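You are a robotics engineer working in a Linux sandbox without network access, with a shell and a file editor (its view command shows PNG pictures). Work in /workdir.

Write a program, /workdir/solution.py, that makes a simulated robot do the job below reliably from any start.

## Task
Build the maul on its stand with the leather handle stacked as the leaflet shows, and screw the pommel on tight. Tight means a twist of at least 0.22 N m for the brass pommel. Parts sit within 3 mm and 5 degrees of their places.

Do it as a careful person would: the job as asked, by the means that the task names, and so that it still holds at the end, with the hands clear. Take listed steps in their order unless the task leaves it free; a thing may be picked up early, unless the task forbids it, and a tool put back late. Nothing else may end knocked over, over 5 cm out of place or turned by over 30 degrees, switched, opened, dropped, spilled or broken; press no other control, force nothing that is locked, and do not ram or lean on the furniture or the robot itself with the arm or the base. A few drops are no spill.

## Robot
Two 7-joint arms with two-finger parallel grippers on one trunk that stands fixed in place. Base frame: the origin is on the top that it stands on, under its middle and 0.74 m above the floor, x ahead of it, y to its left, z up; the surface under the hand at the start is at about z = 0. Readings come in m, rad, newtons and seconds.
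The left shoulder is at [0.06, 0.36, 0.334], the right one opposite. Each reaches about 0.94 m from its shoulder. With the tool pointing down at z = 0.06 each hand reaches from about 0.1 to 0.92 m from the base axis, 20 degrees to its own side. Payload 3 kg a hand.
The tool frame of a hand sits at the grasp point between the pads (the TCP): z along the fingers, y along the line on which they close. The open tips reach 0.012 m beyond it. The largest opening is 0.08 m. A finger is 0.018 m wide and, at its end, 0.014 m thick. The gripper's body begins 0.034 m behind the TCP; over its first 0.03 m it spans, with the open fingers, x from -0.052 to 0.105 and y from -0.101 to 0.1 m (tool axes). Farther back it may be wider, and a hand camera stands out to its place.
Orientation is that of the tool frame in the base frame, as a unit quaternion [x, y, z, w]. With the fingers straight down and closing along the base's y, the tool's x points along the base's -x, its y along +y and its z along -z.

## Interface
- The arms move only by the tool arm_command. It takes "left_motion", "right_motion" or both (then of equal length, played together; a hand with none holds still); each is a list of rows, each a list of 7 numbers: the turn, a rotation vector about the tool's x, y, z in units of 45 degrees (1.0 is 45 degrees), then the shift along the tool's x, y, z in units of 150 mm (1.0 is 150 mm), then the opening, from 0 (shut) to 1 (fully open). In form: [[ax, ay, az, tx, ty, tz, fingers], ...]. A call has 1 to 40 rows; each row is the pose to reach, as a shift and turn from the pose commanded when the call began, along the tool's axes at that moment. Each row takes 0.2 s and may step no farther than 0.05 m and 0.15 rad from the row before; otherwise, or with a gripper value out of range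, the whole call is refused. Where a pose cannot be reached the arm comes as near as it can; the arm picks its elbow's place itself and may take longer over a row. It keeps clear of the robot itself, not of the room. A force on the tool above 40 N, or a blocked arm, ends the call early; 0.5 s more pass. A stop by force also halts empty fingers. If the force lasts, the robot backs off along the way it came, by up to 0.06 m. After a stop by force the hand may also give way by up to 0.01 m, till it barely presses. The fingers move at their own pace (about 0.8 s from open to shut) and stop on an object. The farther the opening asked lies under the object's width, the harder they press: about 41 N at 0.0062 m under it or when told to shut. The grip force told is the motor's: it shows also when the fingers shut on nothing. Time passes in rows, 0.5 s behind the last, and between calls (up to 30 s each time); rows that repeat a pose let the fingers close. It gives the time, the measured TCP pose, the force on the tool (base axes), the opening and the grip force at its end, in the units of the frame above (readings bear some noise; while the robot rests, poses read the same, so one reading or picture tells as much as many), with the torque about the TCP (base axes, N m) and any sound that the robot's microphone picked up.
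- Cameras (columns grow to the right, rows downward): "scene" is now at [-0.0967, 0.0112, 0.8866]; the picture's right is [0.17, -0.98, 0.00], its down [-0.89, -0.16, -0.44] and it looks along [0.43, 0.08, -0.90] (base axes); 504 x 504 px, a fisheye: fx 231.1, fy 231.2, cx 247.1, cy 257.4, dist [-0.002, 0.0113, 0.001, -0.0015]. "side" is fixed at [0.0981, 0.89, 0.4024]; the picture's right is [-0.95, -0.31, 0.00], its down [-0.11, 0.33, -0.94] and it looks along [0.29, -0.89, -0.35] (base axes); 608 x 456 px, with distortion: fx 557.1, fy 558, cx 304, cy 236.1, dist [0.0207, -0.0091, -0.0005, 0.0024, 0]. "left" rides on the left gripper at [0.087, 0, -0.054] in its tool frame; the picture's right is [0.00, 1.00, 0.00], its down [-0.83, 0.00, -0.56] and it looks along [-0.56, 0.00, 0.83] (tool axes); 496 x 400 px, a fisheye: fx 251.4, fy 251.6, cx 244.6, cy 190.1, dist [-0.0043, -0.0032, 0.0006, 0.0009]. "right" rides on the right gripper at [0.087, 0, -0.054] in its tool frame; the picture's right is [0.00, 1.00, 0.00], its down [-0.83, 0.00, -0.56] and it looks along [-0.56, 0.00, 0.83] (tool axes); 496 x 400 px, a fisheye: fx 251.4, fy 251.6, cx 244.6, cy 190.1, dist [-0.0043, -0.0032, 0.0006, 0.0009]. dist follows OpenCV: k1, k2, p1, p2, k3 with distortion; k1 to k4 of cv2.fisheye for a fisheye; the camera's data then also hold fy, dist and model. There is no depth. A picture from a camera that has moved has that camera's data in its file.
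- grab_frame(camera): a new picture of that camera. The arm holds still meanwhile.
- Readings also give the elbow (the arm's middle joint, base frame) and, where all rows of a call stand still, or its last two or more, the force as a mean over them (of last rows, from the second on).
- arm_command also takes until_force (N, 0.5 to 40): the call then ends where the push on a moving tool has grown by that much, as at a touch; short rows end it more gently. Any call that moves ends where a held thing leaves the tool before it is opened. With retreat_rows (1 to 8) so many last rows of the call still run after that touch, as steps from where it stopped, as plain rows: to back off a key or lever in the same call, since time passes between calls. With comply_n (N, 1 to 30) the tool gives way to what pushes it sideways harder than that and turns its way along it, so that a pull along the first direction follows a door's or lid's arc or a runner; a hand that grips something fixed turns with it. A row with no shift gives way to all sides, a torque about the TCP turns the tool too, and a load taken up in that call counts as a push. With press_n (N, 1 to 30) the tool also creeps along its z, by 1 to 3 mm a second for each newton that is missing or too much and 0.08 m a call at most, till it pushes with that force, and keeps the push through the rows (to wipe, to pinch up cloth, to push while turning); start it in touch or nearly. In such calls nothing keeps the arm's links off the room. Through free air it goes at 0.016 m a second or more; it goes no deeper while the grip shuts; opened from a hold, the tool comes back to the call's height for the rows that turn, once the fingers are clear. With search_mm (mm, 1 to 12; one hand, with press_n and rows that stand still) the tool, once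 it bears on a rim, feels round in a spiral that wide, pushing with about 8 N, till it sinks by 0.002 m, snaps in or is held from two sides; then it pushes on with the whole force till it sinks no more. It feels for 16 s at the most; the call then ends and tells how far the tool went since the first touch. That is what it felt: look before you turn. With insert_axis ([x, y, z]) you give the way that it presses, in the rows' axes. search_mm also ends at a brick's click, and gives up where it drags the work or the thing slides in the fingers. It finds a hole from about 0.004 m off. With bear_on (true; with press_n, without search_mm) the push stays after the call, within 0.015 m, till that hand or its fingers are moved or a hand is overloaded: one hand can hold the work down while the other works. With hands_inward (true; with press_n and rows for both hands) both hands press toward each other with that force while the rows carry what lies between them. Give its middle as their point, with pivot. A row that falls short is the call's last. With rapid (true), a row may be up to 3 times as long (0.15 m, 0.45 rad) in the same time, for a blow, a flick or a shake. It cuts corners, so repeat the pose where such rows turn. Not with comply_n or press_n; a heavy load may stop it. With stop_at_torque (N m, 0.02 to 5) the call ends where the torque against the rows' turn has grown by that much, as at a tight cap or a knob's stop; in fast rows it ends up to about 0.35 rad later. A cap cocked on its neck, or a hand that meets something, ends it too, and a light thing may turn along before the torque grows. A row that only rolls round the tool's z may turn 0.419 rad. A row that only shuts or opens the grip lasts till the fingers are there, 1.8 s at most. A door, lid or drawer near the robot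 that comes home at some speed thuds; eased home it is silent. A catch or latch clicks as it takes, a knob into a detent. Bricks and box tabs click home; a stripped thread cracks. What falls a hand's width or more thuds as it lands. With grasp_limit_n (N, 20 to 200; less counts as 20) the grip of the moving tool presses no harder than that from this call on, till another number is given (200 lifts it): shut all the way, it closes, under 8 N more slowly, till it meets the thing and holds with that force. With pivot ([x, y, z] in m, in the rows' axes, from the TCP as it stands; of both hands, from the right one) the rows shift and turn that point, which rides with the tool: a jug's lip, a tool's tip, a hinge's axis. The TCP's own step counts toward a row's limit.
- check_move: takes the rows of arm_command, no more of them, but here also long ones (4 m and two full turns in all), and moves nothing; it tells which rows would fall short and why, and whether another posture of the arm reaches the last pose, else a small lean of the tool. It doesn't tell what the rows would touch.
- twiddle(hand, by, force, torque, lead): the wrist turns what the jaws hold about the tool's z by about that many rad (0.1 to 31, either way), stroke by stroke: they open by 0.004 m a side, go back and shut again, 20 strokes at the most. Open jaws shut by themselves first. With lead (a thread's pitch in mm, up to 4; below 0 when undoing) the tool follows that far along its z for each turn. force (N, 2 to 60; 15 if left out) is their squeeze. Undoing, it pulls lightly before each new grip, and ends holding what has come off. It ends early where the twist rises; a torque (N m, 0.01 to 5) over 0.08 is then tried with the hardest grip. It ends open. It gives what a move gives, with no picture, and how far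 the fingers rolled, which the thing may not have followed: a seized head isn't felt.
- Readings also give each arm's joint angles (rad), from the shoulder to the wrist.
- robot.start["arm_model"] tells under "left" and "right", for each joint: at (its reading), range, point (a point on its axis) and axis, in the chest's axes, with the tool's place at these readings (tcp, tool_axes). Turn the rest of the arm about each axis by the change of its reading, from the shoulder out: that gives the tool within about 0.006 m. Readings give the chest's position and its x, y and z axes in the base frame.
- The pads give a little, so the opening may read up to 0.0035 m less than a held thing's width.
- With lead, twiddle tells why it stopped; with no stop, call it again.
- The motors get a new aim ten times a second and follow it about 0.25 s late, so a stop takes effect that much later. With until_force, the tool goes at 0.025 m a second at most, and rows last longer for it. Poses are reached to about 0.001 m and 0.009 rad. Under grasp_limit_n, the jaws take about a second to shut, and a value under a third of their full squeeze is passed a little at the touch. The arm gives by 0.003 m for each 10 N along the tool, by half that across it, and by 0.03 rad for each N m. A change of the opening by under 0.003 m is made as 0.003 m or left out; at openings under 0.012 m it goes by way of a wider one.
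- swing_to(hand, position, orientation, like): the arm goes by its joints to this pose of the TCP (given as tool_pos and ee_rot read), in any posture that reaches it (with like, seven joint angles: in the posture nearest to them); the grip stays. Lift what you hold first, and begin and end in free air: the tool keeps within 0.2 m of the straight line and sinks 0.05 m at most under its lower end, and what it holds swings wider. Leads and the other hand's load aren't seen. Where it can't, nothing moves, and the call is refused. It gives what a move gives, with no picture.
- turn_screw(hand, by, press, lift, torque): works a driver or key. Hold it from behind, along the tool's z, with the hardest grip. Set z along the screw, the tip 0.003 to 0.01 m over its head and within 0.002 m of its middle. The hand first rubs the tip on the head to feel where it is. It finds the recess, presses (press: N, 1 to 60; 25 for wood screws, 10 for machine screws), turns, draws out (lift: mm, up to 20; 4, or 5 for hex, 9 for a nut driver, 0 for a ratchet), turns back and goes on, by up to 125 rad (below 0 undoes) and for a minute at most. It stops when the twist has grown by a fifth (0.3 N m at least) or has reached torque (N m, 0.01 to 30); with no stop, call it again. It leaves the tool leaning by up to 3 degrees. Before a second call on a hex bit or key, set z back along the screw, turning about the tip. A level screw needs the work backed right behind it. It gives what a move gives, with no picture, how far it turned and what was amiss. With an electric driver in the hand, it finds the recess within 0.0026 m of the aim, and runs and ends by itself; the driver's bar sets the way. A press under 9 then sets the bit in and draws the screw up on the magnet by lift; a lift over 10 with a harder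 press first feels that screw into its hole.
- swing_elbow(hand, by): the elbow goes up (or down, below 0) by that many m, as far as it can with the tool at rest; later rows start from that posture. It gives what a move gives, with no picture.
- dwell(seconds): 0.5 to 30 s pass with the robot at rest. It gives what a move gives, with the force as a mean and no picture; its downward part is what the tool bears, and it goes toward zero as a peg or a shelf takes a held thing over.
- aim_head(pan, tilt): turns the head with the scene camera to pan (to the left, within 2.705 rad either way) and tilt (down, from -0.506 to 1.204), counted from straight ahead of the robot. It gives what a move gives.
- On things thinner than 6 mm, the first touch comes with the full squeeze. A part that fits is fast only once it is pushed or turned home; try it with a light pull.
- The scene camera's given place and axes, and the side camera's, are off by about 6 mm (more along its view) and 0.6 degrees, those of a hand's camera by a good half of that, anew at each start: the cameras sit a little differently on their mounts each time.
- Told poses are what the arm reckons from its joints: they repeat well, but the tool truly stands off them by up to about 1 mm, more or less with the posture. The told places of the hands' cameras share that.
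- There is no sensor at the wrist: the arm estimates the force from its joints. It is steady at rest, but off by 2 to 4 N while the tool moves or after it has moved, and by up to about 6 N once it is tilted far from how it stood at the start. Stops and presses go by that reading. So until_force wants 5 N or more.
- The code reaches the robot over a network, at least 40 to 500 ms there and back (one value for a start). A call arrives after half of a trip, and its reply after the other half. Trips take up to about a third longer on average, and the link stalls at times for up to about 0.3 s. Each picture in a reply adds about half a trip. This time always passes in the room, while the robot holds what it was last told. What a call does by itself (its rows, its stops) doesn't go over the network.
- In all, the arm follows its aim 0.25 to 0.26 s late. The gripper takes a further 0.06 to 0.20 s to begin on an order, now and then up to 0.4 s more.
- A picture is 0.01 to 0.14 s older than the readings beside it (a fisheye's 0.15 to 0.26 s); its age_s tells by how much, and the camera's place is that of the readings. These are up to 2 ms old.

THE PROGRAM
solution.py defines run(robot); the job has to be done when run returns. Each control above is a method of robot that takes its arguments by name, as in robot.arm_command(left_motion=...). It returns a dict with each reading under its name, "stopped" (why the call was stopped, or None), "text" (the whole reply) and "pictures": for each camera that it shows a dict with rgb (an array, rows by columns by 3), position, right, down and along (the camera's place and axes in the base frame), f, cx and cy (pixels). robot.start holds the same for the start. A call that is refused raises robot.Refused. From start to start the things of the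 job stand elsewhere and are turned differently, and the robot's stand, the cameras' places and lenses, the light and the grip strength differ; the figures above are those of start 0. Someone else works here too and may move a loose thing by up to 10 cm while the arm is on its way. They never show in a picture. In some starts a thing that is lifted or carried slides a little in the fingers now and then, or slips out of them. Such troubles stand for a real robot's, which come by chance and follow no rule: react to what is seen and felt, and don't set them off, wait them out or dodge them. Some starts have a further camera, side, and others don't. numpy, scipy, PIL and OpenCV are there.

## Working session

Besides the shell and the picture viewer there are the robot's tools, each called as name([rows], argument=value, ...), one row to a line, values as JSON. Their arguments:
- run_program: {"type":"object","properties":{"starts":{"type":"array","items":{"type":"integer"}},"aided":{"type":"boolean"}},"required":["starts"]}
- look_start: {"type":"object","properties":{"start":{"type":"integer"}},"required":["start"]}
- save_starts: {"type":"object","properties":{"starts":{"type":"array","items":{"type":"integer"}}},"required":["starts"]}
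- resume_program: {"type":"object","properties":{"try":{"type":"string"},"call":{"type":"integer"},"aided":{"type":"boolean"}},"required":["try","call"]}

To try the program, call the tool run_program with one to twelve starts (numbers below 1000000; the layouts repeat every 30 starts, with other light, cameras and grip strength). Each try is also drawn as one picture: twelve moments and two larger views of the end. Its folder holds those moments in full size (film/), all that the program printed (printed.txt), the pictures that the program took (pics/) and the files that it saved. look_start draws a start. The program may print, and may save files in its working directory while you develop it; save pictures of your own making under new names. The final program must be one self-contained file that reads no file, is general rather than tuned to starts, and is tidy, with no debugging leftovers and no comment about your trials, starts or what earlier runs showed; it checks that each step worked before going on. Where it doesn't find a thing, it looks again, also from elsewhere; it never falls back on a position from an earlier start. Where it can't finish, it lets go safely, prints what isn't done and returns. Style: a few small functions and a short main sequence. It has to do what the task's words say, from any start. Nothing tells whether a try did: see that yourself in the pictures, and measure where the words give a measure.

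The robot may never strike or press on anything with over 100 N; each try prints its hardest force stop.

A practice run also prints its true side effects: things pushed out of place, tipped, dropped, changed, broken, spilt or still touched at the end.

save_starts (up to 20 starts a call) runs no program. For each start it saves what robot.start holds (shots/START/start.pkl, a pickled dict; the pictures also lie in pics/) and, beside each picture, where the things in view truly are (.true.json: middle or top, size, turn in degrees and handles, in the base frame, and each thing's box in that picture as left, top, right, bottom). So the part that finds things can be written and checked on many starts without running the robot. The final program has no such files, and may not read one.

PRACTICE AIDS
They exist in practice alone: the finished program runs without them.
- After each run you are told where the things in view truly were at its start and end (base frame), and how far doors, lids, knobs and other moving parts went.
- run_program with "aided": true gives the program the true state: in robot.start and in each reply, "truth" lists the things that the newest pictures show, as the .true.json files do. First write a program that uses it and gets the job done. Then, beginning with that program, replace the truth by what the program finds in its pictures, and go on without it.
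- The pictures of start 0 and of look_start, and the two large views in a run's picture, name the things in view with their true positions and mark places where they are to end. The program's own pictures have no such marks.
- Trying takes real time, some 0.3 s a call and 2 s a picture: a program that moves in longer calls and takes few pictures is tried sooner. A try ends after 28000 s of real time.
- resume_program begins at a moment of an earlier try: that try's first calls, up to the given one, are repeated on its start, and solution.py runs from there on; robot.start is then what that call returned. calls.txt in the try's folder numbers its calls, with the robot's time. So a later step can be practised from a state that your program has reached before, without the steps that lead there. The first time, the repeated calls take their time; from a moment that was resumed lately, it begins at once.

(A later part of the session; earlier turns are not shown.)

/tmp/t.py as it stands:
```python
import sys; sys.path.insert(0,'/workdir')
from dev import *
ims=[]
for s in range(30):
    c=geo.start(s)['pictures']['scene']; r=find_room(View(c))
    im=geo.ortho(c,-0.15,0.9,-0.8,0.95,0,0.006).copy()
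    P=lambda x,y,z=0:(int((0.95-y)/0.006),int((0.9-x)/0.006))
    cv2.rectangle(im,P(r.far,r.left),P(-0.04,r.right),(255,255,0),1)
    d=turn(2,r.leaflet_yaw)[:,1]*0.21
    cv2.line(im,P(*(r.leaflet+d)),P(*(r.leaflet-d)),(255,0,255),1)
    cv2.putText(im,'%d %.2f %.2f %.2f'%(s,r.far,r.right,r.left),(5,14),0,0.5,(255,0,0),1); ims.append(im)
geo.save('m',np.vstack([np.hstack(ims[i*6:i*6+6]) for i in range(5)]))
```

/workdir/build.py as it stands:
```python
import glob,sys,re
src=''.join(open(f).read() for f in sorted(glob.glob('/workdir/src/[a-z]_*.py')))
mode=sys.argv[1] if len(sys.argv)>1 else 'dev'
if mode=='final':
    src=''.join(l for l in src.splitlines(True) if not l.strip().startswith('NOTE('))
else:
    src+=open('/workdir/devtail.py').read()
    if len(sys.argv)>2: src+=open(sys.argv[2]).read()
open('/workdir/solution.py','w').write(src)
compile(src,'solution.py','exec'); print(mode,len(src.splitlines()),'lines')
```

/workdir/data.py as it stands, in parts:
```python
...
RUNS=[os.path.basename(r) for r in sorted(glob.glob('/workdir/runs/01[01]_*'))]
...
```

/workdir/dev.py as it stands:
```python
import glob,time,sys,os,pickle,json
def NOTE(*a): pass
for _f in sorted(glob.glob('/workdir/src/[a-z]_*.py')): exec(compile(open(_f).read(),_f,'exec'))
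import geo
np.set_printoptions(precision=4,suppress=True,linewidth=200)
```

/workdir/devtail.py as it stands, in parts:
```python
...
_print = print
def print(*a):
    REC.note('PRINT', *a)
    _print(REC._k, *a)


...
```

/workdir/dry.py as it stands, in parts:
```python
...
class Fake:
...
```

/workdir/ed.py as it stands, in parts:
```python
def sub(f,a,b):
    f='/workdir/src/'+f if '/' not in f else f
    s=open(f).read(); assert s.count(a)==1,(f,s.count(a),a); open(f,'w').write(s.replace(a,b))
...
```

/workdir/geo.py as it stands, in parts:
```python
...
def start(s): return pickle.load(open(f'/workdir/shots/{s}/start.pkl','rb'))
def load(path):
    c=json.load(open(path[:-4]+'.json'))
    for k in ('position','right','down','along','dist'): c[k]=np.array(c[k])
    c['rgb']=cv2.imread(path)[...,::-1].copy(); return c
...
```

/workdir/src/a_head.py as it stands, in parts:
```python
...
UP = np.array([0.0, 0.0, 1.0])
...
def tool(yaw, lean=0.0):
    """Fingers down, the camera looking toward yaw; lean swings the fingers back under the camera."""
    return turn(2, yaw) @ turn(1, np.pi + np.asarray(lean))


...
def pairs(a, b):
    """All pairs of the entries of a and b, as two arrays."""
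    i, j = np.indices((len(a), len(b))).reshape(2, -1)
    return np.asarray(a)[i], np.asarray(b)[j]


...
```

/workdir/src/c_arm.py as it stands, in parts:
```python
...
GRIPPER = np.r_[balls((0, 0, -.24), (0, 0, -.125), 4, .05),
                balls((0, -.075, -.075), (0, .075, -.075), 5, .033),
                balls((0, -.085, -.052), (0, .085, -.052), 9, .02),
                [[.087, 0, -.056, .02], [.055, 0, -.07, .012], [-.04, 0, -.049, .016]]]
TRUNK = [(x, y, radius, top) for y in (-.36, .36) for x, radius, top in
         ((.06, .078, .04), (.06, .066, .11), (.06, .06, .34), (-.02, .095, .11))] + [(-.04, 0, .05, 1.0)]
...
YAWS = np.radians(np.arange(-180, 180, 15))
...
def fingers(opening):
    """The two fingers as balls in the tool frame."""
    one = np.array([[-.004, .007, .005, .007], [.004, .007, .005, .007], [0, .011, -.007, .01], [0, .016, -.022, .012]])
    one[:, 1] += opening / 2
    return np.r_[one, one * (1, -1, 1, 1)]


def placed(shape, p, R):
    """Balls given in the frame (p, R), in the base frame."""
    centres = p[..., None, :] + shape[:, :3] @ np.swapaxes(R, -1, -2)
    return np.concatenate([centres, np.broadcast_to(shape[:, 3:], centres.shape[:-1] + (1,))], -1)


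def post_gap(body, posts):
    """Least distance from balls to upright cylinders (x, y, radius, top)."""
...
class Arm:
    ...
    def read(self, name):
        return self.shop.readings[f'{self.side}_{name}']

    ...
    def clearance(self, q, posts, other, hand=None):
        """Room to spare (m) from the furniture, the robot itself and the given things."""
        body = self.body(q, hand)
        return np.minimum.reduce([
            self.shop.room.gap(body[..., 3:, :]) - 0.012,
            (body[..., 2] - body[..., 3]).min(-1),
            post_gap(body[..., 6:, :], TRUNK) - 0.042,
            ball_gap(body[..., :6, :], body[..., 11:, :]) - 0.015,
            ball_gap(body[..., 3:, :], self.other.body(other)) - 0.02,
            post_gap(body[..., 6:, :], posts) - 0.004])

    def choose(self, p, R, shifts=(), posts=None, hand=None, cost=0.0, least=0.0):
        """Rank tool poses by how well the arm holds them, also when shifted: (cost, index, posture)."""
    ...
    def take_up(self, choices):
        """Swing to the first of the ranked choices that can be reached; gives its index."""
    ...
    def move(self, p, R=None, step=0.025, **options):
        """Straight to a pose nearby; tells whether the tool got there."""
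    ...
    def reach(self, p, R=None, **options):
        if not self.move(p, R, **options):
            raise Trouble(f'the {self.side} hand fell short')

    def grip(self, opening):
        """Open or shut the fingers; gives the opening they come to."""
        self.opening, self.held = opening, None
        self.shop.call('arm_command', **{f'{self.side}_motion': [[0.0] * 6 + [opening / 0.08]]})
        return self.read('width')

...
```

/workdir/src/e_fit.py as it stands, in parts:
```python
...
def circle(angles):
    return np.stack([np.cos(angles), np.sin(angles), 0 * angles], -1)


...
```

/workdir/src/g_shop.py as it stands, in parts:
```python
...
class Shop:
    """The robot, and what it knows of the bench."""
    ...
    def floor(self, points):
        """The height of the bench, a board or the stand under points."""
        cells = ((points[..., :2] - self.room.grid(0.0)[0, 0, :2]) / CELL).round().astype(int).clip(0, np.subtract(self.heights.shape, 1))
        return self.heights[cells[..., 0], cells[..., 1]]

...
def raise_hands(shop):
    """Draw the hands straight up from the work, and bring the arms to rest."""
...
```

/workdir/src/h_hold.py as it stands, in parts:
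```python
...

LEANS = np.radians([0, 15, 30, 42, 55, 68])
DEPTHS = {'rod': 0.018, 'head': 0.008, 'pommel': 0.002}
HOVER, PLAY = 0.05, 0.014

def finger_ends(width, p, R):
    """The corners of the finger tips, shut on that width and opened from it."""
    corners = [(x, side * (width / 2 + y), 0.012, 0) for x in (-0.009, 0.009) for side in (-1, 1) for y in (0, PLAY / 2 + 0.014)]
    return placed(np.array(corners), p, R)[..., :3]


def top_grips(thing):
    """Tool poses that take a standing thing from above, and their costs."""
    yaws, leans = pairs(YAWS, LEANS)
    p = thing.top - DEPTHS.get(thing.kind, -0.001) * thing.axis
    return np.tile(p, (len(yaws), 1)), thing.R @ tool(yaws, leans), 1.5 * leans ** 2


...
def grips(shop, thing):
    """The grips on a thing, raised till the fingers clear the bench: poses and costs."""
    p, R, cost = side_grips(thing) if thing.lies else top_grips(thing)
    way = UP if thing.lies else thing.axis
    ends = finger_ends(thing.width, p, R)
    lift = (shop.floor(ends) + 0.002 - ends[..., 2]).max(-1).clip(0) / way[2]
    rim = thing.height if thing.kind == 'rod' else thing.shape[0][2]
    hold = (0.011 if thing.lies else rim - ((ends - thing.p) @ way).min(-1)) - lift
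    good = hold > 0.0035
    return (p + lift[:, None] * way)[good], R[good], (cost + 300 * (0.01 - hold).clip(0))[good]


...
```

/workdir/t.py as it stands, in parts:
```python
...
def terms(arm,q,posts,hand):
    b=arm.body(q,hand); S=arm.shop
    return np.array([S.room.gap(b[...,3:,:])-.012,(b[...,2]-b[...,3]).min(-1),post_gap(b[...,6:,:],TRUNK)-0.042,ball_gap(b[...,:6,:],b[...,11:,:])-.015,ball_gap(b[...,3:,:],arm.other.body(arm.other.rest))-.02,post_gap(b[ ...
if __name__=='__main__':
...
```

View /workdir/v/m.png

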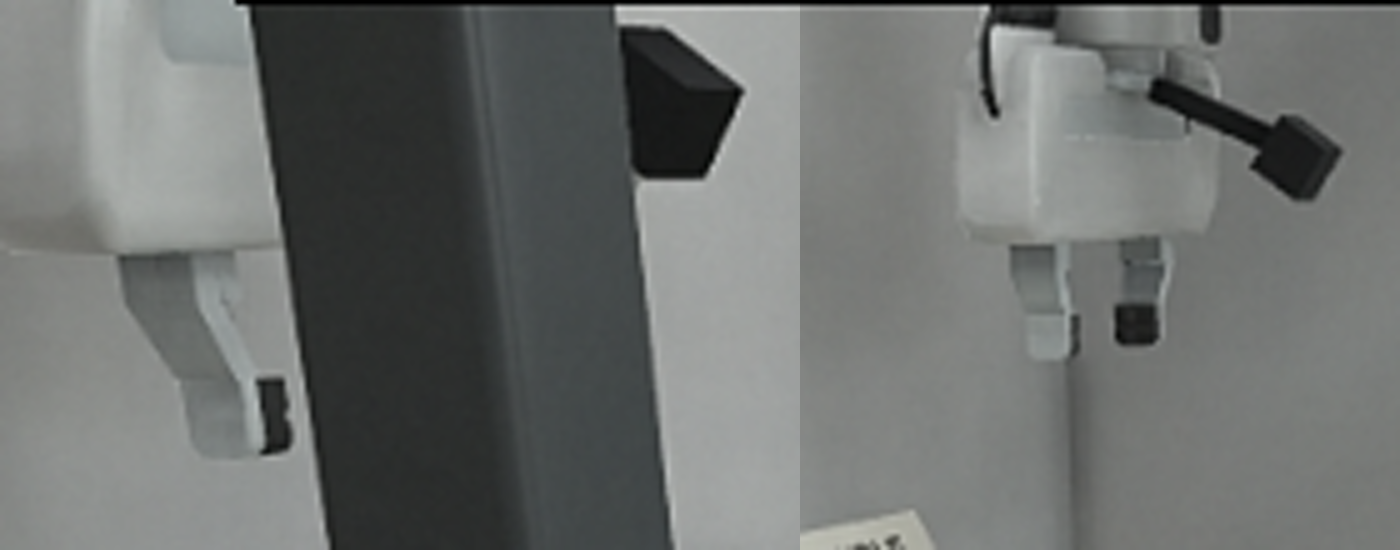

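View /workdir/runs/019_start3/film/06_265s.png

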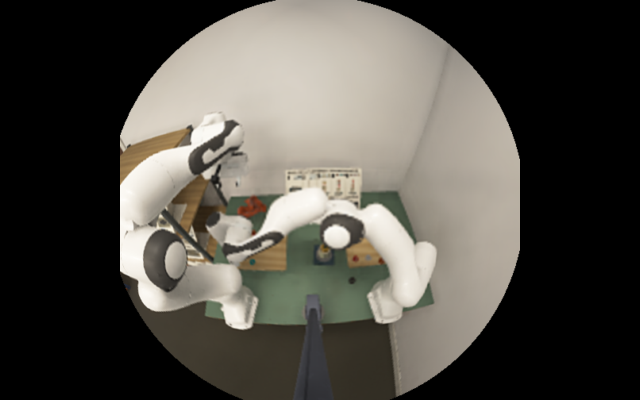

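```bash
cd /workdir && cat > t4.py <<'E'
from dry import *
rows=pickle.load(open('/tmp/probe_rows.pkl','rb'))
S=Shop(Fake(geo.start(3)))
for r in rows:
    if r['k']<=1 or 'body' not in r['why']: continue
    g=placed(np.r_[GRIPPER,fingers(0.048)],r['pb'],r['R']); gg=np.array([post_gap(b[None],TRUNK) for b in g])*1e3
    if r['ball']>=18 or gg[18:21].min()<42:
        print(r['own'],r['ball'],'wrist %.0f hand %.0f palm %.0f cam %.0f br %.0f bump %.0f fing %.0f'%(gg[:4].min(),gg[4:9].min(),gg[9:18].min(),gg[18],gg[19],gg[20],gg[21:].min()), (r['c'][:3]-r['base']).round(3))
E
python t4.py; cat probe.py
```

```text
False 20 wrist 43 hand 64 palm 73 cam 160 br 138 bump 37 fing 77 [0.097 0.066 0.123]
False 20 wrist 43 hand 64 palm 71 cam 159 br 137 bump 37 fing 73 [0.104 0.056 0.117]
False 20 wrist 44 hand 53 palm 66 cam 157 br 134 bump 39 fing 65 [0.117 0.033 0.094]
False 20 wrist 42 hand 41 palm 55 cam 148 br 129 bump 39 fing 56 [0.121 0.009 0.083]
False 20 wrist 44 hand 60 palm 71 cam 159 br 136 bump 38 fing 70 [0.108 0.051 0.104]
False 4 wrist 38 hand 34 palm 47 cam 143 br 126 bump 39 fing 51 [0.089 0.098 0.1  ]
False 4 wrist 36 hand 28 palm 37 cam 137 br 120 bump 34 fing 47 [0.09  0.089 0.09 ]
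False 0 wrist 27 hand 60 palm 74 cam 160 br 135 bump 38 fing 80 [ 0.123 -0.06   0.292]
False 0 wrist 27 hand 58 palm 72 cam 157 br 134 bump 39 fing 77 [ 0.115 -0.075  0.269]
False 0 wrist 28 hand 60 palm 74 cam 160 br 136 bump 39 fing 79 [ 0.126 -0.056  0.289]
True 20 wrist 44 hand 58 palm 62 cam 148 br 128 bump 27 fing 71 [ 0.056 -0.103  0.058]
True 20 wrist 47 hand 51 palm 60 cam 155 br 134 bump 41 fing 63 [ 0.103 -0.067  0.109]
True 20 wrist 46 hand 46 palm 52 cam 146 br 128 bump 35 fing 57 [ 0.105 -0.066  0.063]
True 20 wrist 47 hand 56 palm 68 cam 159 br 136 bump 40 fing 67 [ 0.088 -0.084  0.1  ]
True 20 wrist 47 hand 55 palm 68 cam 155 br 135 bump 40 fing 66 [ 0.088 -0.084  0.085]
False 0 wrist 17 hand 60 palm 74 cam 160 br 136 bump 40 fing 84 [0.119 0.044 0.294]
False 0 wrist 18 hand 57 palm 72 cam 159 br 134 bump 41 fing 80 [0.126 0.024 0.288]
False 0 wrist 17 hand 59 palm 75 cam 160 br 135 bump 40 fing 83 [0.121 0.041 0.287]
False 0 wrist 18 hand 58 palm 73 cam 160 br 135 bump 41 fing 81 [0.125 0.03  0.287]
False 0 wrist 18 hand 52 palm 69 cam 158 br 132 bump 41 fing 74 [0.128 0.012 0.276]
True 26 wrist 110 hand 55 palm 49 cam 63 br 90 bump 107 fing 47 [0.124 0.009 0.067]
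True 26 wrist 103 hand 50 palm 42 cam 65 br 86 bump 101 fing 39 [0.123 0.018 0.04 ]
True 26 wrist 96 hand 50 palm 42 cam 37 br 67 bump 91 fing 24 [ 0.107 -0.021  0.021]
True 26 wrist 104 hand 51 palm 44 cam 66 br 88 bump 102 fing 40 [0.124 0.017 0.046]
True 22 wrist 77 hand 54 palm 47 cam 62 br 86 bump 105 fing 41 [0.07  0.105 0.036]
True 22 wrist 59 hand 35 palm 29 cam 35 br 64 bump 88 fing 22 [0.046 0.096 0.015]
True 20 wrist 38 hand 56 palm 66 cam 155 br 132 bump 34 fing 67 [ 0.11  -0.036  0.107]
True 22 wrist 87 hand 48 palm 40 cam 36 br 63 bump 97 fing 32 [ 0.108 -0.045  0.023]
False 0 wrist 31 hand 63 palm 73 cam 160 br 137 bump 37 fing 80 [0.123 0.069 0.308]
False 0 wrist 31 hand 58 palm 67 cam 153 br 133 bump 32 fing 74 [0.127 0.063 0.259]
False 0 wrist 32 hand 58 palm 69 cam 155 br 134 bump 36 fing 72 [0.132 0.054 0.265]
False 0 wrist 33 hand 56 palm 70 cam 159 br 135 bump 40 fing 72 [0.138 0.039 0.291]
False 0 wrist 33 hand 58 palm 72 cam 158 br 135 bump 39 fing 74 [0.133 0.052 0.276]
True 22 wrist 68 hand 54 palm 47 cam 69 br 95 bump 106 fing 45 [0.074 0.104 0.057]
False 0 wrist 35 hand 59 palm 73 cam 157 br 135 bump 38 fing 74 [0.102 0.102 0.274]
True 26 wrist 110 hand 58 palm 52 cam 62 br 89 bump 113 fing 51 [ 0.098 -0.083  0.07 ]
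True 26 wrist 104 hand 67 palm 61 cam 45 br 75 bump 104 fing 36 [ 0.064 -0.103  0.044]
True 26 wrist 105 hand 64 palm 57 cam 51 br 78 bump 105 fing 39 [ 0.077 -0.097  0.039]
True 26 wrist 107 hand 67 palm 61 cam 43 br 77 bump 105 fing 40 [ 0.06  -0.105  0.059]
True 26 wrist 99 hand 51 palm 45 cam 56 br 79 bump 103 fing 40 [0.124 0.01  0.036]
True 26 wrist 103 hand 62 palm 59 cam 48 br 77 bump 105 fing 38 [ 0.122 -0.019  0.045]
True 26 wrist 104 hand 63 palm 60 cam 47 br 77 bump 105 fing 38 [ 0.121 -0.021  0.045]
True 26 wrist 99 hand 50 palm 45 cam 59 br 81 bump 103 fing 40 [0.124 0.013 0.04 ]
True 26 wrist 99 hand 62 palm 60 cam 40 br 70 bump 103 fing 36 [0.12  0.018 0.043]
True 26 wrist 97 hand 47 palm 43 cam 58 br 80 bump 104 fing 41 [0.111 0.06  0.043]
True 26 wrist 98 hand 52 palm 49 cam 52 br 76 bump 104 fing 39 [0.115 0.046 0.041]
True 26 wrist 98 hand 63 palm 59 cam 40 br 69 bump 103 fing 36 [0.12  0.017 0.038]
True 26 wrist 98 hand 51 palm 47 cam 53 br 78 bump 104 fing 39 [0.114 0.049 0.045]
True 22 wrist 116 hand 64 palm 57 cam 62 br 91 bump 111 fing 51 [0.124 0.01  0.079]
True 22 wrist 105 hand 51 palm 45 cam 67 br 89 bump 102 fing 40 [ 0.124 -0.014  0.044]
True 18 wrist 65 hand 50 palm 46 cam 39 br 74 bump 113 fing 46 [0.068 0.098 0.153]
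False 22 wrist 90 hand 43 palm 42 cam 48 br 71 bump 105 fing 41 [ 0.067 -0.106  0.041]
True 18 wrist 107 hand 74 palm 73 cam 50 br 83 bump 131 fing 64 [ 0.112 -0.067  0.152]
True 18 wrist 92 hand 63 palm 62 cam 31 br 64 bump 112 fing 49 [ 0.101 -0.057  0.12 ]
True 18 wrist 90 hand 57 palm 59 cam 33 br 63 bump 110 fing 46 [ 0.097 -0.066  0.125]
True 18 wrist 93 hand 53 palm 54 cam 44 br 71 bump 112 fing 49 [ 0.096 -0.084  0.128]
True 18 wrist 112 hand 79 palm 76 cam 58 br 89 bump 139 fing 72 [ 0.116 -0.074  0.163]
True 20 wrist 35 hand 56 palm 62 cam 148 br 128 bump 27 fing 70 [0.117 0.009 0.058]
True 0 wrist 34 hand 56 palm 70 cam 157 br 132 bump 35 fing 72 [0.144 0.006 0.283]
True 0 wrist 37 hand 57 palm 70 cam 158 br 134 bump 38 fing 71 [0.145 0.024 0.287]
True 0 wrist 36 hand 58 palm 69 cam 158 br 135 bump 38 fing 71 [0.144 0.027 0.299]


def _run(robot):
    global RANDOM
    rng = np.random.default_rng(os.getpid()); shop = Shop(robot)
    shop.posts = lambda but=None: np.array([(0.35, 0.0, 1.0, 0.085)])
    raise_hands(shop); out = []; t0 = time.time()
    for n in range(60):
        if time.time() - t0 > 200: break
        arm = shop.arms[rng.integers(2)] if n % 6 == 0 else arm
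        own = (n // 3) % 3 > 0
        base = arm.shoulder * (1, 1 if own else -1, 0)
        az = rng.uniform(-0.6, 1.6, 60) * -np.sign(base[1]); rho = rng.uniform(0.17, 0.28, 60)
        p = base + np.c_[rho * np.cos(az), rho * np.sin(az), np.full(60, 0.11)]
        R = tool(az + np.pi + rng.normal(0, 0.8, 60), rng.uniform(0, 1.1, 60))
        ch = arm.choose(p, R, cost=rng.random(60) * 5)
        try: arm.take_up(ch)
        except Trouble: continue
        for k in range(5):
            goal = base + unit((arm.p - base) * (1, 1, 0) + rng.normal(0, 0.05, 3) * (1, 1, 0)) * rng.uniform(0.09, 0.15) + rng.uniform(-0.01, 0.05) * UP
            d = arm.R.T @ (goal - arm.p)
            rows = [[0, 0, 0, *(d * i / 40 / 0.15).tolist(), 0.6] for i in range(1, 41)]
            r = robot.check_move(**{arm.side + '_motion': rows})
            out.append(dict(side=arm.side, own=own, p=arm.p, R=arm.R, q=arm.q, oq=arm.other.q, goal=goal, text=r['text'], keys={k: v for k, v in r.items() if k not in ('pictures', 'text')}))
        pickle.dump(out, open('probe.pkl', 'wb'))
    _print(len(out))
```

```bash
cd /workdir && cat > probe2.py <<'E'


def _run(robot):
    shop = Shop(robot)
    shop.posts = lambda but=None: np.array([(0.35, 0.0, 0.08, 0.03), (0.35, 0.33, 0.2, 0.25)])
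    raise_hands(shop); arm = shop.right
    arm.grip(0.047)
    for lean in (0, 55, 68, 78):
        R = tool(np.radians([-90, -60, -30, 0, 30]), np.radians(lean))
        p = np.tile([0.55, -0.42, 0.12], (5, 1)) if lean < 10 else np.tile([0.58, -0.38, 0.12], (5, 1))
        k = arm.take_up(arm.choose(p, R))
        arm.reach(p[k] - 0.06 * UP, R[k])
        arm.move(p[k] - 0.125 * UP, R[k], step=0.002, until_force=6)
        _print(lean, k, arm.p, arm.read('contact_force'), arm.read('ft_torque'))
        arm.move(p[k], R[k])
    raise_hands(shop)
E
python build.py dev probe2.py
```

```text
dev 1294 lines
```

run_program(starts=[0], aided=true)

```text
start 0: the program ran to its end; ended at 17 s after 7 calls; force stops 0; side effects: none; picture: runs/021_start0/film.png
truly, at the start (base frame, m): maul stand middle [0.351, 0.009, 0.013], turned -153.0 degrees; maul rod middle [0.348, 0.41, 0.113], turned 13.0 degrees; maul head middle [0.396, 0.223, 0.044], turned 44.0 degrees; brass bolster middle [0.42, 0.302, 0.015], turned -80.0 degrees; black leather disc middle [0.161, -0.158, 0.006], turned 16.0 degrees; turquoise leather spacer middle [0.251, 0.349, 0.02], turned -91.0 degrees; tan leather disc middle [0.407, -0.202, 0.015], turned -15.0 degrees; natural leather disc middle [0.25, 0.209, 0.015], turned -91.0 degrees; red leather spacer middle [0.26, -0.18, 0.02], turned -90.0 degrees; tan leather disc middle [0.421, 0.403, 0.015], turned 78.0 degrees; red leather spacer middle [0.33, -0.39, 0.02], turned -90.0 degrees; natural leather disc middle [0.369, -0.15, 0.015], turned 174.0 degrees; tan leather disc middle [0.165, -0.251, 0.006], turned 180.0 degrees; turquoise leather spacer middle [0.33, -0.32, 0.02], turned -90.0 degrees; black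 leather disc middle [0.273, 0.414, 0.015], turned -57.0 degrees; steel washer middle [0.26, -0.25, 0.019], turned -90.0 degrees
truly, at the end (base frame, m): maul stand middle [0.351, 0.009, 0.013], turned -153.0 degrees; maul rod middle [0.348, 0.41, 0.113], turned 13.0 degrees; maul head middle [0.396, 0.223, 0.044], turned 44.0 degrees; brass bolster middle [0.42, 0.302, 0.015], turned -80.0 degrees; black leather disc middle [0.161, -0.158, 0.006], turned 16.0 degrees; turquoise leather spacer middle [0.251, 0.349, 0.02], turned -91.0 degrees; tan leather disc middle [0.407, -0.202, 0.015], turned -15.0 degrees; natural leather disc middle [0.25, 0.209, 0.015], turned -91.0 degrees; red leather spacer middle [0.26, -0.18, 0.02], turned -90.0 degrees; tan leather disc middle [0.421, 0.403, 0.015], turned 78.0 degrees; red leather spacer middle [0.33, -0.39, 0.02], turned -90.0 degrees; natural leather disc middle [0.369, -0.15, 0.015], turned 174.0 degrees; tan leather disc middle [0.165, -0.251, 0.006], turned 180.0 degrees; turquoise leather spacer middle [0.33, -0.32, 0.02], turned -90.0 degrees; black leather disc middle [0.273, 0.414, 0.015], turned -57.0 degrees; steel washer middle [0.26, -0.25, 0.019], turned -90.0 degrees
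0 3 [ 0.5502 -0.4197  0.0125] [-0.7, -1.8, 0.0] [0.16, -0.06, 0.12]
7 Traceback (most recent call last):
  File "solution.py", line 1275, in run
    _run(REC)
    ~~~~^^^^^
  File "solution.py", line 1289, in _run
    k = arm.take_up(arm.choose(p, R))
  File "solution.py", line 360, in take_up
    raise Trouble(f'the {self.side} arm cannot get there')
<run_path>.Trouble: the right arm cannot get there

calls 7 real 6 cpu 1
```

```bash
cd /workdir && cat > probe2.py <<'E'


def _run(robot):
    shop = Shop(robot)
    shop.posts = lambda but=None: np.array([(0.35, 0.0, 0.08, 0.03), (0.35, 0.33, 0.2, 0.25), (0.33, -0.28, 0.17, 0.03), (0.16, -0.2, 0.08, 0.02)])
    raise_hands(shop); arm = shop.right
    arm.grip(0.047)
    spots, yaws = pairs([[0.56, -0.45, 0.12], [0.58, -0.3, 0.12], [0.3, -0.52, 0.12], [0.52, -0.5, 0.12], [0.2, -0.05, 0.12]], YAWS)
    for lean in (55, 68, 78):
        R = tool(yaws, np.radians(lean)); p = spots
        try: k = arm.take_up(arm.choose(p, R, [-0.07 * UP]))
        except Trouble as e: _print(lean, e); continue
        arm.reach(p[k] - 0.06 * UP, R[k])
        arm.move(p[k] - 0.125 * UP, R[k], step=0.002, until_force=6)
        _print(lean, p[k], yaws[k], arm.p, arm.read('contact_force'), arm.read('ft_torque'))
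        arm.move(p[k], R[k])
    raise_hands(shop)
E
python build.py dev probe2.py
```

```text
dev 1295 lines
```

run_program(starts=[0])

```text
start 0: the program ran to its end; ended at 38 s after 17 calls; force stops 0; side effects: none; picture: runs/022_start0/film.png
truly, at the start (base frame, m): maul stand middle [0.351, 0.009, 0.013], turned -153.0 degrees; maul rod middle [0.348, 0.41, 0.113], turned 13.0 degrees; maul head middle [0.396, 0.223, 0.044], turned 44.0 degrees; brass bolster middle [0.42, 0.302, 0.015], turned -80.0 degrees; black leather disc middle [0.161, -0.158, 0.006], turned 16.0 degrees; turquoise leather spacer middle [0.251, 0.349, 0.02], turned -91.0 degrees; tan leather disc middle [0.407, -0.202, 0.015], turned -15.0 degrees; natural leather disc middle [0.25, 0.209, 0.015], turned -91.0 degrees; red leather spacer middle [0.26, -0.18, 0.02], turned -90.0 degrees; tan leather disc middle [0.421, 0.403, 0.015], turned 78.0 degrees; red leather spacer middle [0.33, -0.39, 0.02], turned -90.0 degrees; natural leather disc middle [0.369, -0.15, 0.015], turned 174.0 degrees; tan leather disc middle [0.165, -0.251, 0.006], turned 180.0 degrees; turquoise leather spacer middle [0.33, -0.32, 0.02], turned -90.0 degrees; black leather disc middle [0.273, 0.414, 0.015], turned -57.0 degrees; steel washer middle [0.26, -0.25, 0.019], turned -90.0 degrees
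truly, at the end (base frame, m): maul stand middle [0.351, 0.009, 0.013], turned -153.0 degrees; maul rod middle [0.348, 0.41, 0.113], turned 13.0 degrees; maul head middle [0.396, 0.223, 0.044], turned 44.0 degrees; brass bolster middle [0.42, 0.302, 0.015], turned -80.0 degrees; black leather disc middle [0.161, -0.158, 0.006], turned 16.0 degrees; turquoise leather spacer middle [0.251, 0.349, 0.02], turned -91.0 degrees; tan leather disc middle [0.407, -0.202, 0.015], turned -15.0 degrees; natural leather disc middle [0.25, 0.209, 0.015], turned -91.0 degrees; red leather spacer middle [0.26, -0.18, 0.02], turned -90.0 degrees; tan leather disc middle [0.421, 0.403, 0.015], turned 78.0 degrees; red leather spacer middle [0.33, -0.39, 0.02], turned -90.0 degrees; natural leather disc middle [0.369, -0.15, 0.015], turned 174.0 degrees; tan leather disc middle [0.165, -0.251, 0.006], turned 180.0 degrees; turquoise leather spacer middle [0.33, -0.32, 0.02], turned -90.0 degrees; black leather disc middle [0.273, 0.414, 0.015], turned -57.0 degrees; steel washer middle [0.26, -0.25, 0.019], turned -90.0 degrees
55 [ 0.56 -0.45  0.12] 1.0471975511965976 [ 0.5599 -0.45    0.0166] [-1.5, -1.5, 0.0] [0.13, -0.13, -0.01]
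68 [ 0.52 -0.5   0.12] 0.7853981633974483 [ 0.5204 -0.4997  0.0311] [-0.2, 0.2, 1.2] [-0.04, -0.04, -0.12]
78 [ 0.52 -0.5   0.12] 0.7853981633974483 [ 0.5195 -0.5006  0.0412] [-1.0, -0.7, 2.3] [0.24, -0.26, -0.27]
calls 17 real 13 cpu 1
```

```bash
cd /workdir
cat ed.py; python - <<'E'
from ed import *
sub('src/c_arm.py',"[-.04, 0, -.049, .016]]]","[-.046, 0, -.049, .007]]]")
sub('src/c_arm.py',"TRUNK) - 0.042","TRUNK) - 0.039")
sub('src/h_hold.py',"LEANS = np.radians([0, 15, 30, 42, 55, 68])","LEANS = np.radians([0, 15, 30, 40, 48, 55, 62, 70])")
sub('src/h_hold.py','''    """The corners of the finger tips, shut on that width and opened from it."""
    corners = [(x, side * (width / 2 + y), 0.012, 0) for x in (-0.009, 0.009) for side in (-1, 1) for y in (0, PLAY / 2 + 0.014)]
''','''    """The corners of the finger tips, shut on that width and opened from it."""
    corners = [(x, side * (width / 2 + y), 0.012, 0) for x in (-0.009, 0.009) for side in (-1, 1) for y in (0, PLAY / 2 + 0.014)]
''')
sub('src/h_hold.py','''    p = thing.top - DEPTHS.get(thing.kind, -0.001) * thing.axis
    return np.tile(p, (len(yaws), 1)), thing.R @ tool(yaws, leans), 1.5 * leans ** 2''','''    back = (0.012 * np.sin(leans) - 0.009 * np.cos(leans)).clip(0)[:, None] * circle(yaws) @ thing.R.T
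    return thing.top - DEPTHS.get(thing.kind, -0.001) * thing.axis + back, thing.R @ tool(yaws, leans), 1.5 * leans ** 2''')
sub('src/h_hold.py','''    lift = (shop.floor(ends) + 0.002 - ends[..., 2]).max(-1).clip(0) / way[2]
''','''    lowest = np.concatenate([ends, (p + R @ HEEL)[:, None]], 1)
    lift = (shop.floor(lowest) + 0.002 - lowest[..., 2]).max(-1).clip(0) / way[2]
''')
sub('src/h_hold.py',"HOVER, PLAY = 0.05, 0.014","HOVER, PLAY, HEEL = 0.05, 0.014, np.array([-0.0515, 0, -0.044])")
E
sed -i 's/TRUNK)-0.042/TRUNK)-0.039/' t.py; python -c "
from data import *; print(RUNS)"; time python t.py
```

```text
def sub(f,a,b):
    f='/workdir/src/'+f if '/' not in f else f
    s=open(f).read(); assert s.count(a)==1,(f,s.count(a),a); open(f,'w').write(s.replace(a,b))
def block(f,start,end,text):
    f='/workdir/src/'+f if '/' not in f else f
    s=open(f).read(); a=s.index(start); b=s.index(end,a+1) if end else len(s); open(f,'w').write(s[:a]+text+s[b:])
['010_start0', '010_start16', '010_start3', '011_start10', '011_start14', '011_start17', '011_start19', '011_start21', '011_start23', '011_start24', '011_start25', '011_start26', '011_start5', '011_start6', '011_start8']
0 black disc [0.272 0.414 0.011] tilt 0 toward 119 left 0.63 right -0.57 cost 3.3 grips 154
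      left lean 0 z [ 0. -0. -1.] [ 36  11  21  45 535  11]
      left lean 0 z [ 0. -0. -1.] [ 25  11  21  38 553  11]
      right lean 15 z [ 0.13  0.22 -0.97] [141  12  13 223  52  12]
      right lean 30 z [ 0.25  0.43 -0.87] [161  13   3 220  41  12]
16 natural disc [ 0.3   -0.389  0.005] tilt 23 toward -85 left 0.66 right -0.54 cost 4.3 grips 63
      left lean 30 z [-0.04 -0.12 -0.99] [ 29  12  33 255 117  25]
      left lean 55 z [ 0.18 -0.5  -0.85] [ 69  10  16 265  81  12]
      right lean 30 z [-0.04 -0.12 -0.99] [ 29  12  33 133 457  25]
      right lean 55 z [ 0.18 -0.5  -0.85] [ 69  10  16  28 305  12]
16 tan disc [0.208 0.496 0.006] tilt 21 toward -176 left 0.66 right -0.54 cost 3.2 grips 92
      left lean 30 z [-0.13 -0.12 -0.98] [ 43   8  12  49 544  33]
      left lean 70 z [-0.75 -0.02 -0.66] [ 62   7  56  62 301   8]
      right lean 62 z [-0.44  0.62 -0.66] [127   5 -16 241  20   0]
      right lean 55 z [-0.36  0.57 -0.74] [123   5 -21 226  47   5]
16 tan disc [ 0.117 -0.224 -0.001] tilt 0 toward -179 left 0.66 right -0.54 cost 3.3 grips 144
      left lean 48 z [-0.37 -0.64 -0.67] [171   3   4 172 112   8]
      left lean 48 z [-0.52 -0.53 -0.67] [175   3  11 219 124   8]
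      right lean 48 z [-0.19 -0.72 -0.67] [113   3  10  55 253  10]
      right lean 48 z [-0.37 -0.64 -0.67] [  4   3  10  35 281   8]
10 tan disc [ 0.153 -0.257 -0.001] tilt 0 toward -125 left 0.66 right -0.54 cost 3.6 grips 141
      left lean 55 z [-0.41 -0.71 -0.57] [209   2  10 184 127  11]
      left lean 55 z [-0.58 -0.58 -0.57] [222   2  15 199 127   9]
      right lean 55 z [-0.41 -0.71 -0.57] [ 35   2  10  56 320  11]
      right lean 55 z [-0.58 -0.58 -0.57] [ 96   2  15  80 348   9]
10 black disc [0.209 0.48  0.001] tilt 20 toward -176 left 0.66 right -0.54 cost 3.6 grips 40
      left lean 70 z [-0.76 -0.02 -0.65] [ 79   8  46  58 291  11]
      left lean 55 z [-0.53 -0.22 -0.82] [ 75   7  34  14 304  25]
      right lean 40 z [ 0.78  0.36 -0.52] [ 171    2 -116  231   49   32]
14 tan disc [ 0.119 -0.244 -0.   ] tilt 0 toward -160 left 0.67 right -0.55 cost 4.0 grips 144
      left lean 55 z [-0.41 -0.71 -0.57] [174   2   6 194 120   8]
      left lean 55 z [-0.58 -0.58 -0.57] [180   2  -2 204 120   4]
      right lean 55 z [-0.41 -0.71 -0.57] [122   2   6  73 296   8]
      right lean 55 z [-0.21 -0.79 -0.57] [ 59   2   1  47 265  18]
14 pommel [ 0.22  -0.39   0.005] tilt 19 toward -88 left 0.67 right -0.55 cost 3.7 grips 156
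      left lean 70 z [-0.65 -0.54 -0.53] [ 99   9  15 245 174  10]
      left lean 48 z [-0.64 -0.16 -0.75] [ 61   5  17 235 141  30]
      right lean 70 z [-0.65 -0.54 -0.53] [ 99   9  15 101 420  12]
      right lean 62 z [-0.85 -0.09 -0.52] [ 48   7  27 146 382  24]
14 turquoise spacer [0.257 0.432 0.017] tilt 0 toward -132 left 0.67 right -0.55 cost 4.6 grips 151
      left lean 15 z [-0.22  0.13 -0.97] [ 48  12  36  33 567  19]
      left lean 15 z [-0.18 -0.18 -0.97] [ 58  12  24  45 556  13]
      right lean 30 z [-0.43  0.25 -0.87] [164  13  29 231  44   1]
      right lean 30 z [-0.13  0.48 -0.87] [171  13  -4 229  66   2]
17 tan disc [ 0.205 -0.314  0.008] tilt 18 toward 63 left 0.68 right -0.54 cost 3.6 grips 30
      left lean 30 z [-0.37 -0.64 -0.67] [148  13  10 197  96  14]
      left lean nan z [-0.14 -0.27 -0.95] [162  12   7 223  61  16]
      right lean 30 z [-0.37 -0.64 -0.67] [ 78  13  10  37 387  14]
      right lean nan z [-0.14 -0.27 -0.95] [114  12   7 100 358  16]
19 natural disc [0.208 0.323 0.008] tilt 27 toward -174 left 0.47 right -0.73 cost 5.3 grips 68
      left lean 70 z [-0.66  0.28 -0.7 ] [ 66   5  10  55 320   2]
      left lean 70 z [-0.58  0.51 -0.64] [ 88   5  10  71 306   1]
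      right lean 70 z [-0.66  0.28 -0.7 ] [ 66   5  10 226 114   2]
      right lean 70 z [-0.58  0.51 -0.64] [ 88   5  10 226 102   1]
21 natural disc [0.208 0.501 0.009] tilt 21 toward 177 left 0.66 right -0.54 cost 3.7 grips 152
      left lean 48 z [-0.45 -0.02 -0.89] [ 18  11  46  63 551  26]
      left lean 40 z [-0.32 -0.02 -0.95] [ 17  11  38 105 469  29]
      right lean 70 z [-0.5   0.65 -0.57] [126   6 -12 235  47   1]
      right lean 62 z [-0.41  0.61 -0.68] [123   5 -16 232  34   0]
21 tan disc [0.335 0.473 0.011] tilt 0 toward 131 left 0.66 right -0.54 cost 4.5 grips 148
      left lean 40 z [ 0.56 -0.32 -0.76] [ 66  13  45  81 553  18]
      left lean 30 z [ 0.13  0.48 -0.87] [ 96  13  18  55 206  13]
      right lean 40 z [ 0.17  0.62 -0.77] [ 90  13  13 236  62  -2]
      right lean 40 z [ 0.    0.64 -0.77] [ 89  13  47 226 105  -8]
21 black disc [0.245 0.354 0.009] tilt 13 toward -21 left 0.66 right -0.54 cost 4.0 grips 65
      left lean 15 z [-0.03 -0.1  -0.99] [ 99  12  12  38 528  15]
      left lean 0 z [-0.22  0.08 -0.97] [160  12   5  45 433  13]
      right lean 15 z [-0.03 -0.1  -0.99] [161  12   7 224  20  15]
      right lean 0 z [-0.22  0.08 -0.97] [158  12   5 229  43  13]
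21 black disc [ 0.213 -0.346  0.003] tilt 27 toward -175 left 0.66 right -0.54 cost 4.4 grips 39
      left lean 70 z [-0.68  0.03 -0.73] [ 74   4   6 243 150  22]
      left lean 70 z [-0.66 -0.22 -0.72] [ 95   9   4 227 128  30]
      right lean 70 z [-0.68  0.03 -0.73] [ 74   4   6  91 304  22]
      right lean 70 z [-0.66 -0.22 -0.72] [ 95   9   4  79 282  30]
23 tan disc [0.257 0.399 0.01 ] tilt 0 toward 107 left 0.57 right -0.62 None grips 157
      left lean 0 z [ 0. -0. -1.] [ 74  11  28  39 396   6]
      left lean 0 z [ 0. -0. -1.] [ 91  11   6  45 404   5]
      right lean 15 z [-0.18  0.18 -0.97] [106  12  -3 244   2  -3]
      right lean 15 z [ 0.23  0.13 -0.97] [101  12  -6 222  30   7]
23 tan disc [ 0.212 -0.232  0.006] tilt 21 toward 179 left 0.57 right -0.62 cost 3.2 grips 83
      left lean 30 z [-0.14 -0.12 -0.98] [206   8  12 217  70  27]
      left lean 48 z [-0.43 -0.17 -0.89] [185   7  33 204 120  12]
      right lean 30 z [-0.14 -0.12 -0.98] [183   8  12  87 310  27]
      right lean 48 z [-0.43 -0.17 -0.89] [185   7  33  69 295  12]
23 tan disc [ 0.247 -0.481  0.009] tilt 33 toward -90 left 0.57 right -0.62 cost 5.2 grips 53
      left lean 62 z [ 0.   -0.48 -0.88] [ 52  12   5 245  78  27]
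      left lean 70 z [ 0.  -0.6 -0.8] [ 67  13  -2 244  80  23]
      right lean 48 z [ 0.   -0.26 -0.97] [ 28  12  18  23 252  33]
      right lean 40 z [ 0.   -0.12 -0.99] [ 16  11  27  33 304  37]
24 tan disc [ 0.191 -0.236 -0.001] tilt 0 toward -159 left 0.63 right -0.57 cost 3.2 grips 53
      left lean 48 z [-0.72 -0.19 -0.67] [130   6  41 218 141   5]
      left lean 40 z [-0.62 -0.17 -0.77] [ 88   4  30 254 139   5]
      right lean 48 z [-0.72 -0.19 -0.67] [ 52   6  41  77 400   5]
      right lean 40 z [-0.62 -0.17 -0.77] [ 32   4  30  38 410   5]
24 black disc [ 0.206 -0.381  0.003] tilt 19 toward -175 left 0.63 right -0.57 cost 4.7 grips 67
      left lean 70 z [-0.74 -0.22 -0.63] [ 92   9  10 234 146  17]
      left lean 70 z [-0.65 -0.45 -0.61] [114   7   2 242 144  14]
      right lean 70 z [-0.74 -0.22 -0.63] [ 92   9  10 102 247  17]
      right lean 70 z [-0.77  0.02 -0.63] [ 71   9  15 125 446  26]
25 tan disc [ 0.097 -0.228  0.   ] tilt 0 toward 155 left 0.69 right -0.53 cost 3.9 grips 144
      left lean 55 z [-0.41 -0.71 -0.57] [194   2   7 194 120  26]
      left lean 48 z [-0.37 -0.64 -0.67] [258   3  -1 179  68  34]
      right lean 55 z [-0.41 -0.71 -0.57] [ 22   2   7  52 276  26]
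      right lean 55 z [-0.21 -0.79 -0.57] [ 96   2  14  59 246  30]
26 black disc [ 0.145 -0.242 -0.   ] tilt 0 toward -143 left 0.66 right -0.52 cost 3.2 grips 141
      left lean 48 z [-0.37 -0.64 -0.67] [129   3   8 254 126  10]
      left lean 48 z [-0.53 -0.53 -0.67] [212   3   8 191 126  16]
      right lean 48 z [-0.19 -0.72 -0.67] [ 30   3   9  30 277   7]
      right lean 48 z [-0.37 -0.64 -0.67] [106   3   8 120 268  10]
5 tan disc [0.216 0.524 0.008] tilt 25 toward 174 left 0.66 right -0.54 cost 5.2 grips 90
      left lean 30 z [ 0.59 -0.47 -0.66] [ 43   5  12  46 529  16]
      left lean 40 z [ 0.61 -0.59 -0.53] [ 35   5  23  64 538  17]
5 black disc [0.218 0.47  0.008] tilt 32 toward -176 left 0.66 right -0.54 None grips 59
      left lean 62 z [-0.48  0.27 -0.84] [108   5  24  98 505  -1]
      left lean 70 z [-0.51  0.5  -0.7 ] [136   5   8  -1 275   1]
      right lean 70 z [-0.51  0.5  -0.7 ] [136   5   8 236  58   1]
      right lean 62 z [-0.4   0.48 -0.78] [134   5   1 231  48   7]
6 natural disc [0.216 0.518 0.009] tilt 24 toward 162 left 0.67 right -0.54 cost 3.3 grips 117
      left lean 55 z [-0.51  0.1  -0.86] [ 55   8  43  29 393  13]
      left lean 48 z [-0.4   0.07 -0.91] [ 47   8  38 105 517  26]
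      right lean 70 z [-0.29  0.74 -0.6 ] [132   5 -38 231  21   2]
      right lean 62 z [ 0.19  0.81 -0.55] [147   2 -53 225  65  21]
8 black disc [ 0.13  -0.252 -0.   ] tilt 0 toward 148 left 0.67 right -0.54 cost 4.1 grips 144
      left lean 55 z [-0.41 -0.71 -0.57] [124   2   5 179  98  12]
      left lean 55 z [-0.58 -0.58 -0.57] [169   2   1 186 121  10]
      right lean 55 z [-0.41 -0.71 -0.57] [ 16   2   5  48 307  12]
      right lean 55 z [-0.58 -0.58 -0.57] [ 40   2   1  54 350  10]
8 black disc [0.209 0.422 0.007] tilt 20 toward -174 left 0.67 right -0.54 None grips 118
      left lean 62 z [-0.02 -0.84 -0.54] [ 16   5   8  31 432   4]
      left lean 62 z [-0.4  -0.62 -0.67] [ 46   5  12  33 406   3]
      right lean 55 z [-0.55  0.21 -0.81] [141   5  -1 234  52   1]
      right lean 55 z [-0.48  0.41 -0.77] [143   5  -2 251  25   1]/workdir/t.py:21: RuntimeWarning: invalid value encountered in arccos
  print('     ',arm.side,'lean %.0f'%np.degrees(np.arccos(-L[2,2])),'z',R[i[k]][:,2].round(2),(T[:,k]*1e3).round().astype(int))

real	1m18.631s
user	1m15.414s
sys	0m3.565s
```

```bash
cd /workdir && (python dry.py 0 3 5 6 8 10 14 > /tmp/d1.txt 2>&1 & python dry.py 16 17 19 21 23 24 25 26 > /tmp/d2.txt 2>&1; wait); cat /tmp/d1.txt /tmp/d2.txt
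```

```text
0 rodL29 turL48 tanR47 swings 57 5s
3 rodL80 rodL0 blaR47 turL48 tanR47 natL48 wasR48 swings 55 6s
10 rodL87 rodL0 blaL61 turL48 tanR48 swings 57 6s
14 rodL14 blaR48 turL47 tanR54 pomR54 swings 53 5s
5 no free way for the left arm
rodL29 bolL54 turL48 tanR47 blaL70 swings 54 14s
6 rodL74 rodL14 blaL48 turL47 tanR48 natL62 blaR47 swings 60 7s
8 FAIL rod: the left arm cannot get there approach blaR54 turL48 tanR47 blaL70 swings 54 6s
16    !jump 3.6 [0.31 0.46 0.29]
rodL135 FAIL rod: the left arm cannot get there set_down blaL48 turL47 tanL70 natL29 tanR48 swings 60 7s
17 no free way for the left arm
no free way for the left arm
rodL120 rodL79 rodL14 turL47 natL48 pomL14 swings 69 23s
19 rodL29 natL69 blaR47 wasR47 swings 58 8s
21 rodL15 turL48 natL62 blaR69 swings 51 5s
23 rodL86 rodL15 blaR47 tanL29 tanL48 tanR70 turL47 wasR47 swings 61 6s
24 rodL150 rodR80 rodR15 turL47 blaR69 swings 68 7s
25 no free way for the left arm
rodL30 turL48 tanR47 swings 57 12s
26 rodL86 rodR30 heaL48 blaL47 turL48 tanR48 blaR48 swings 53 6s
```

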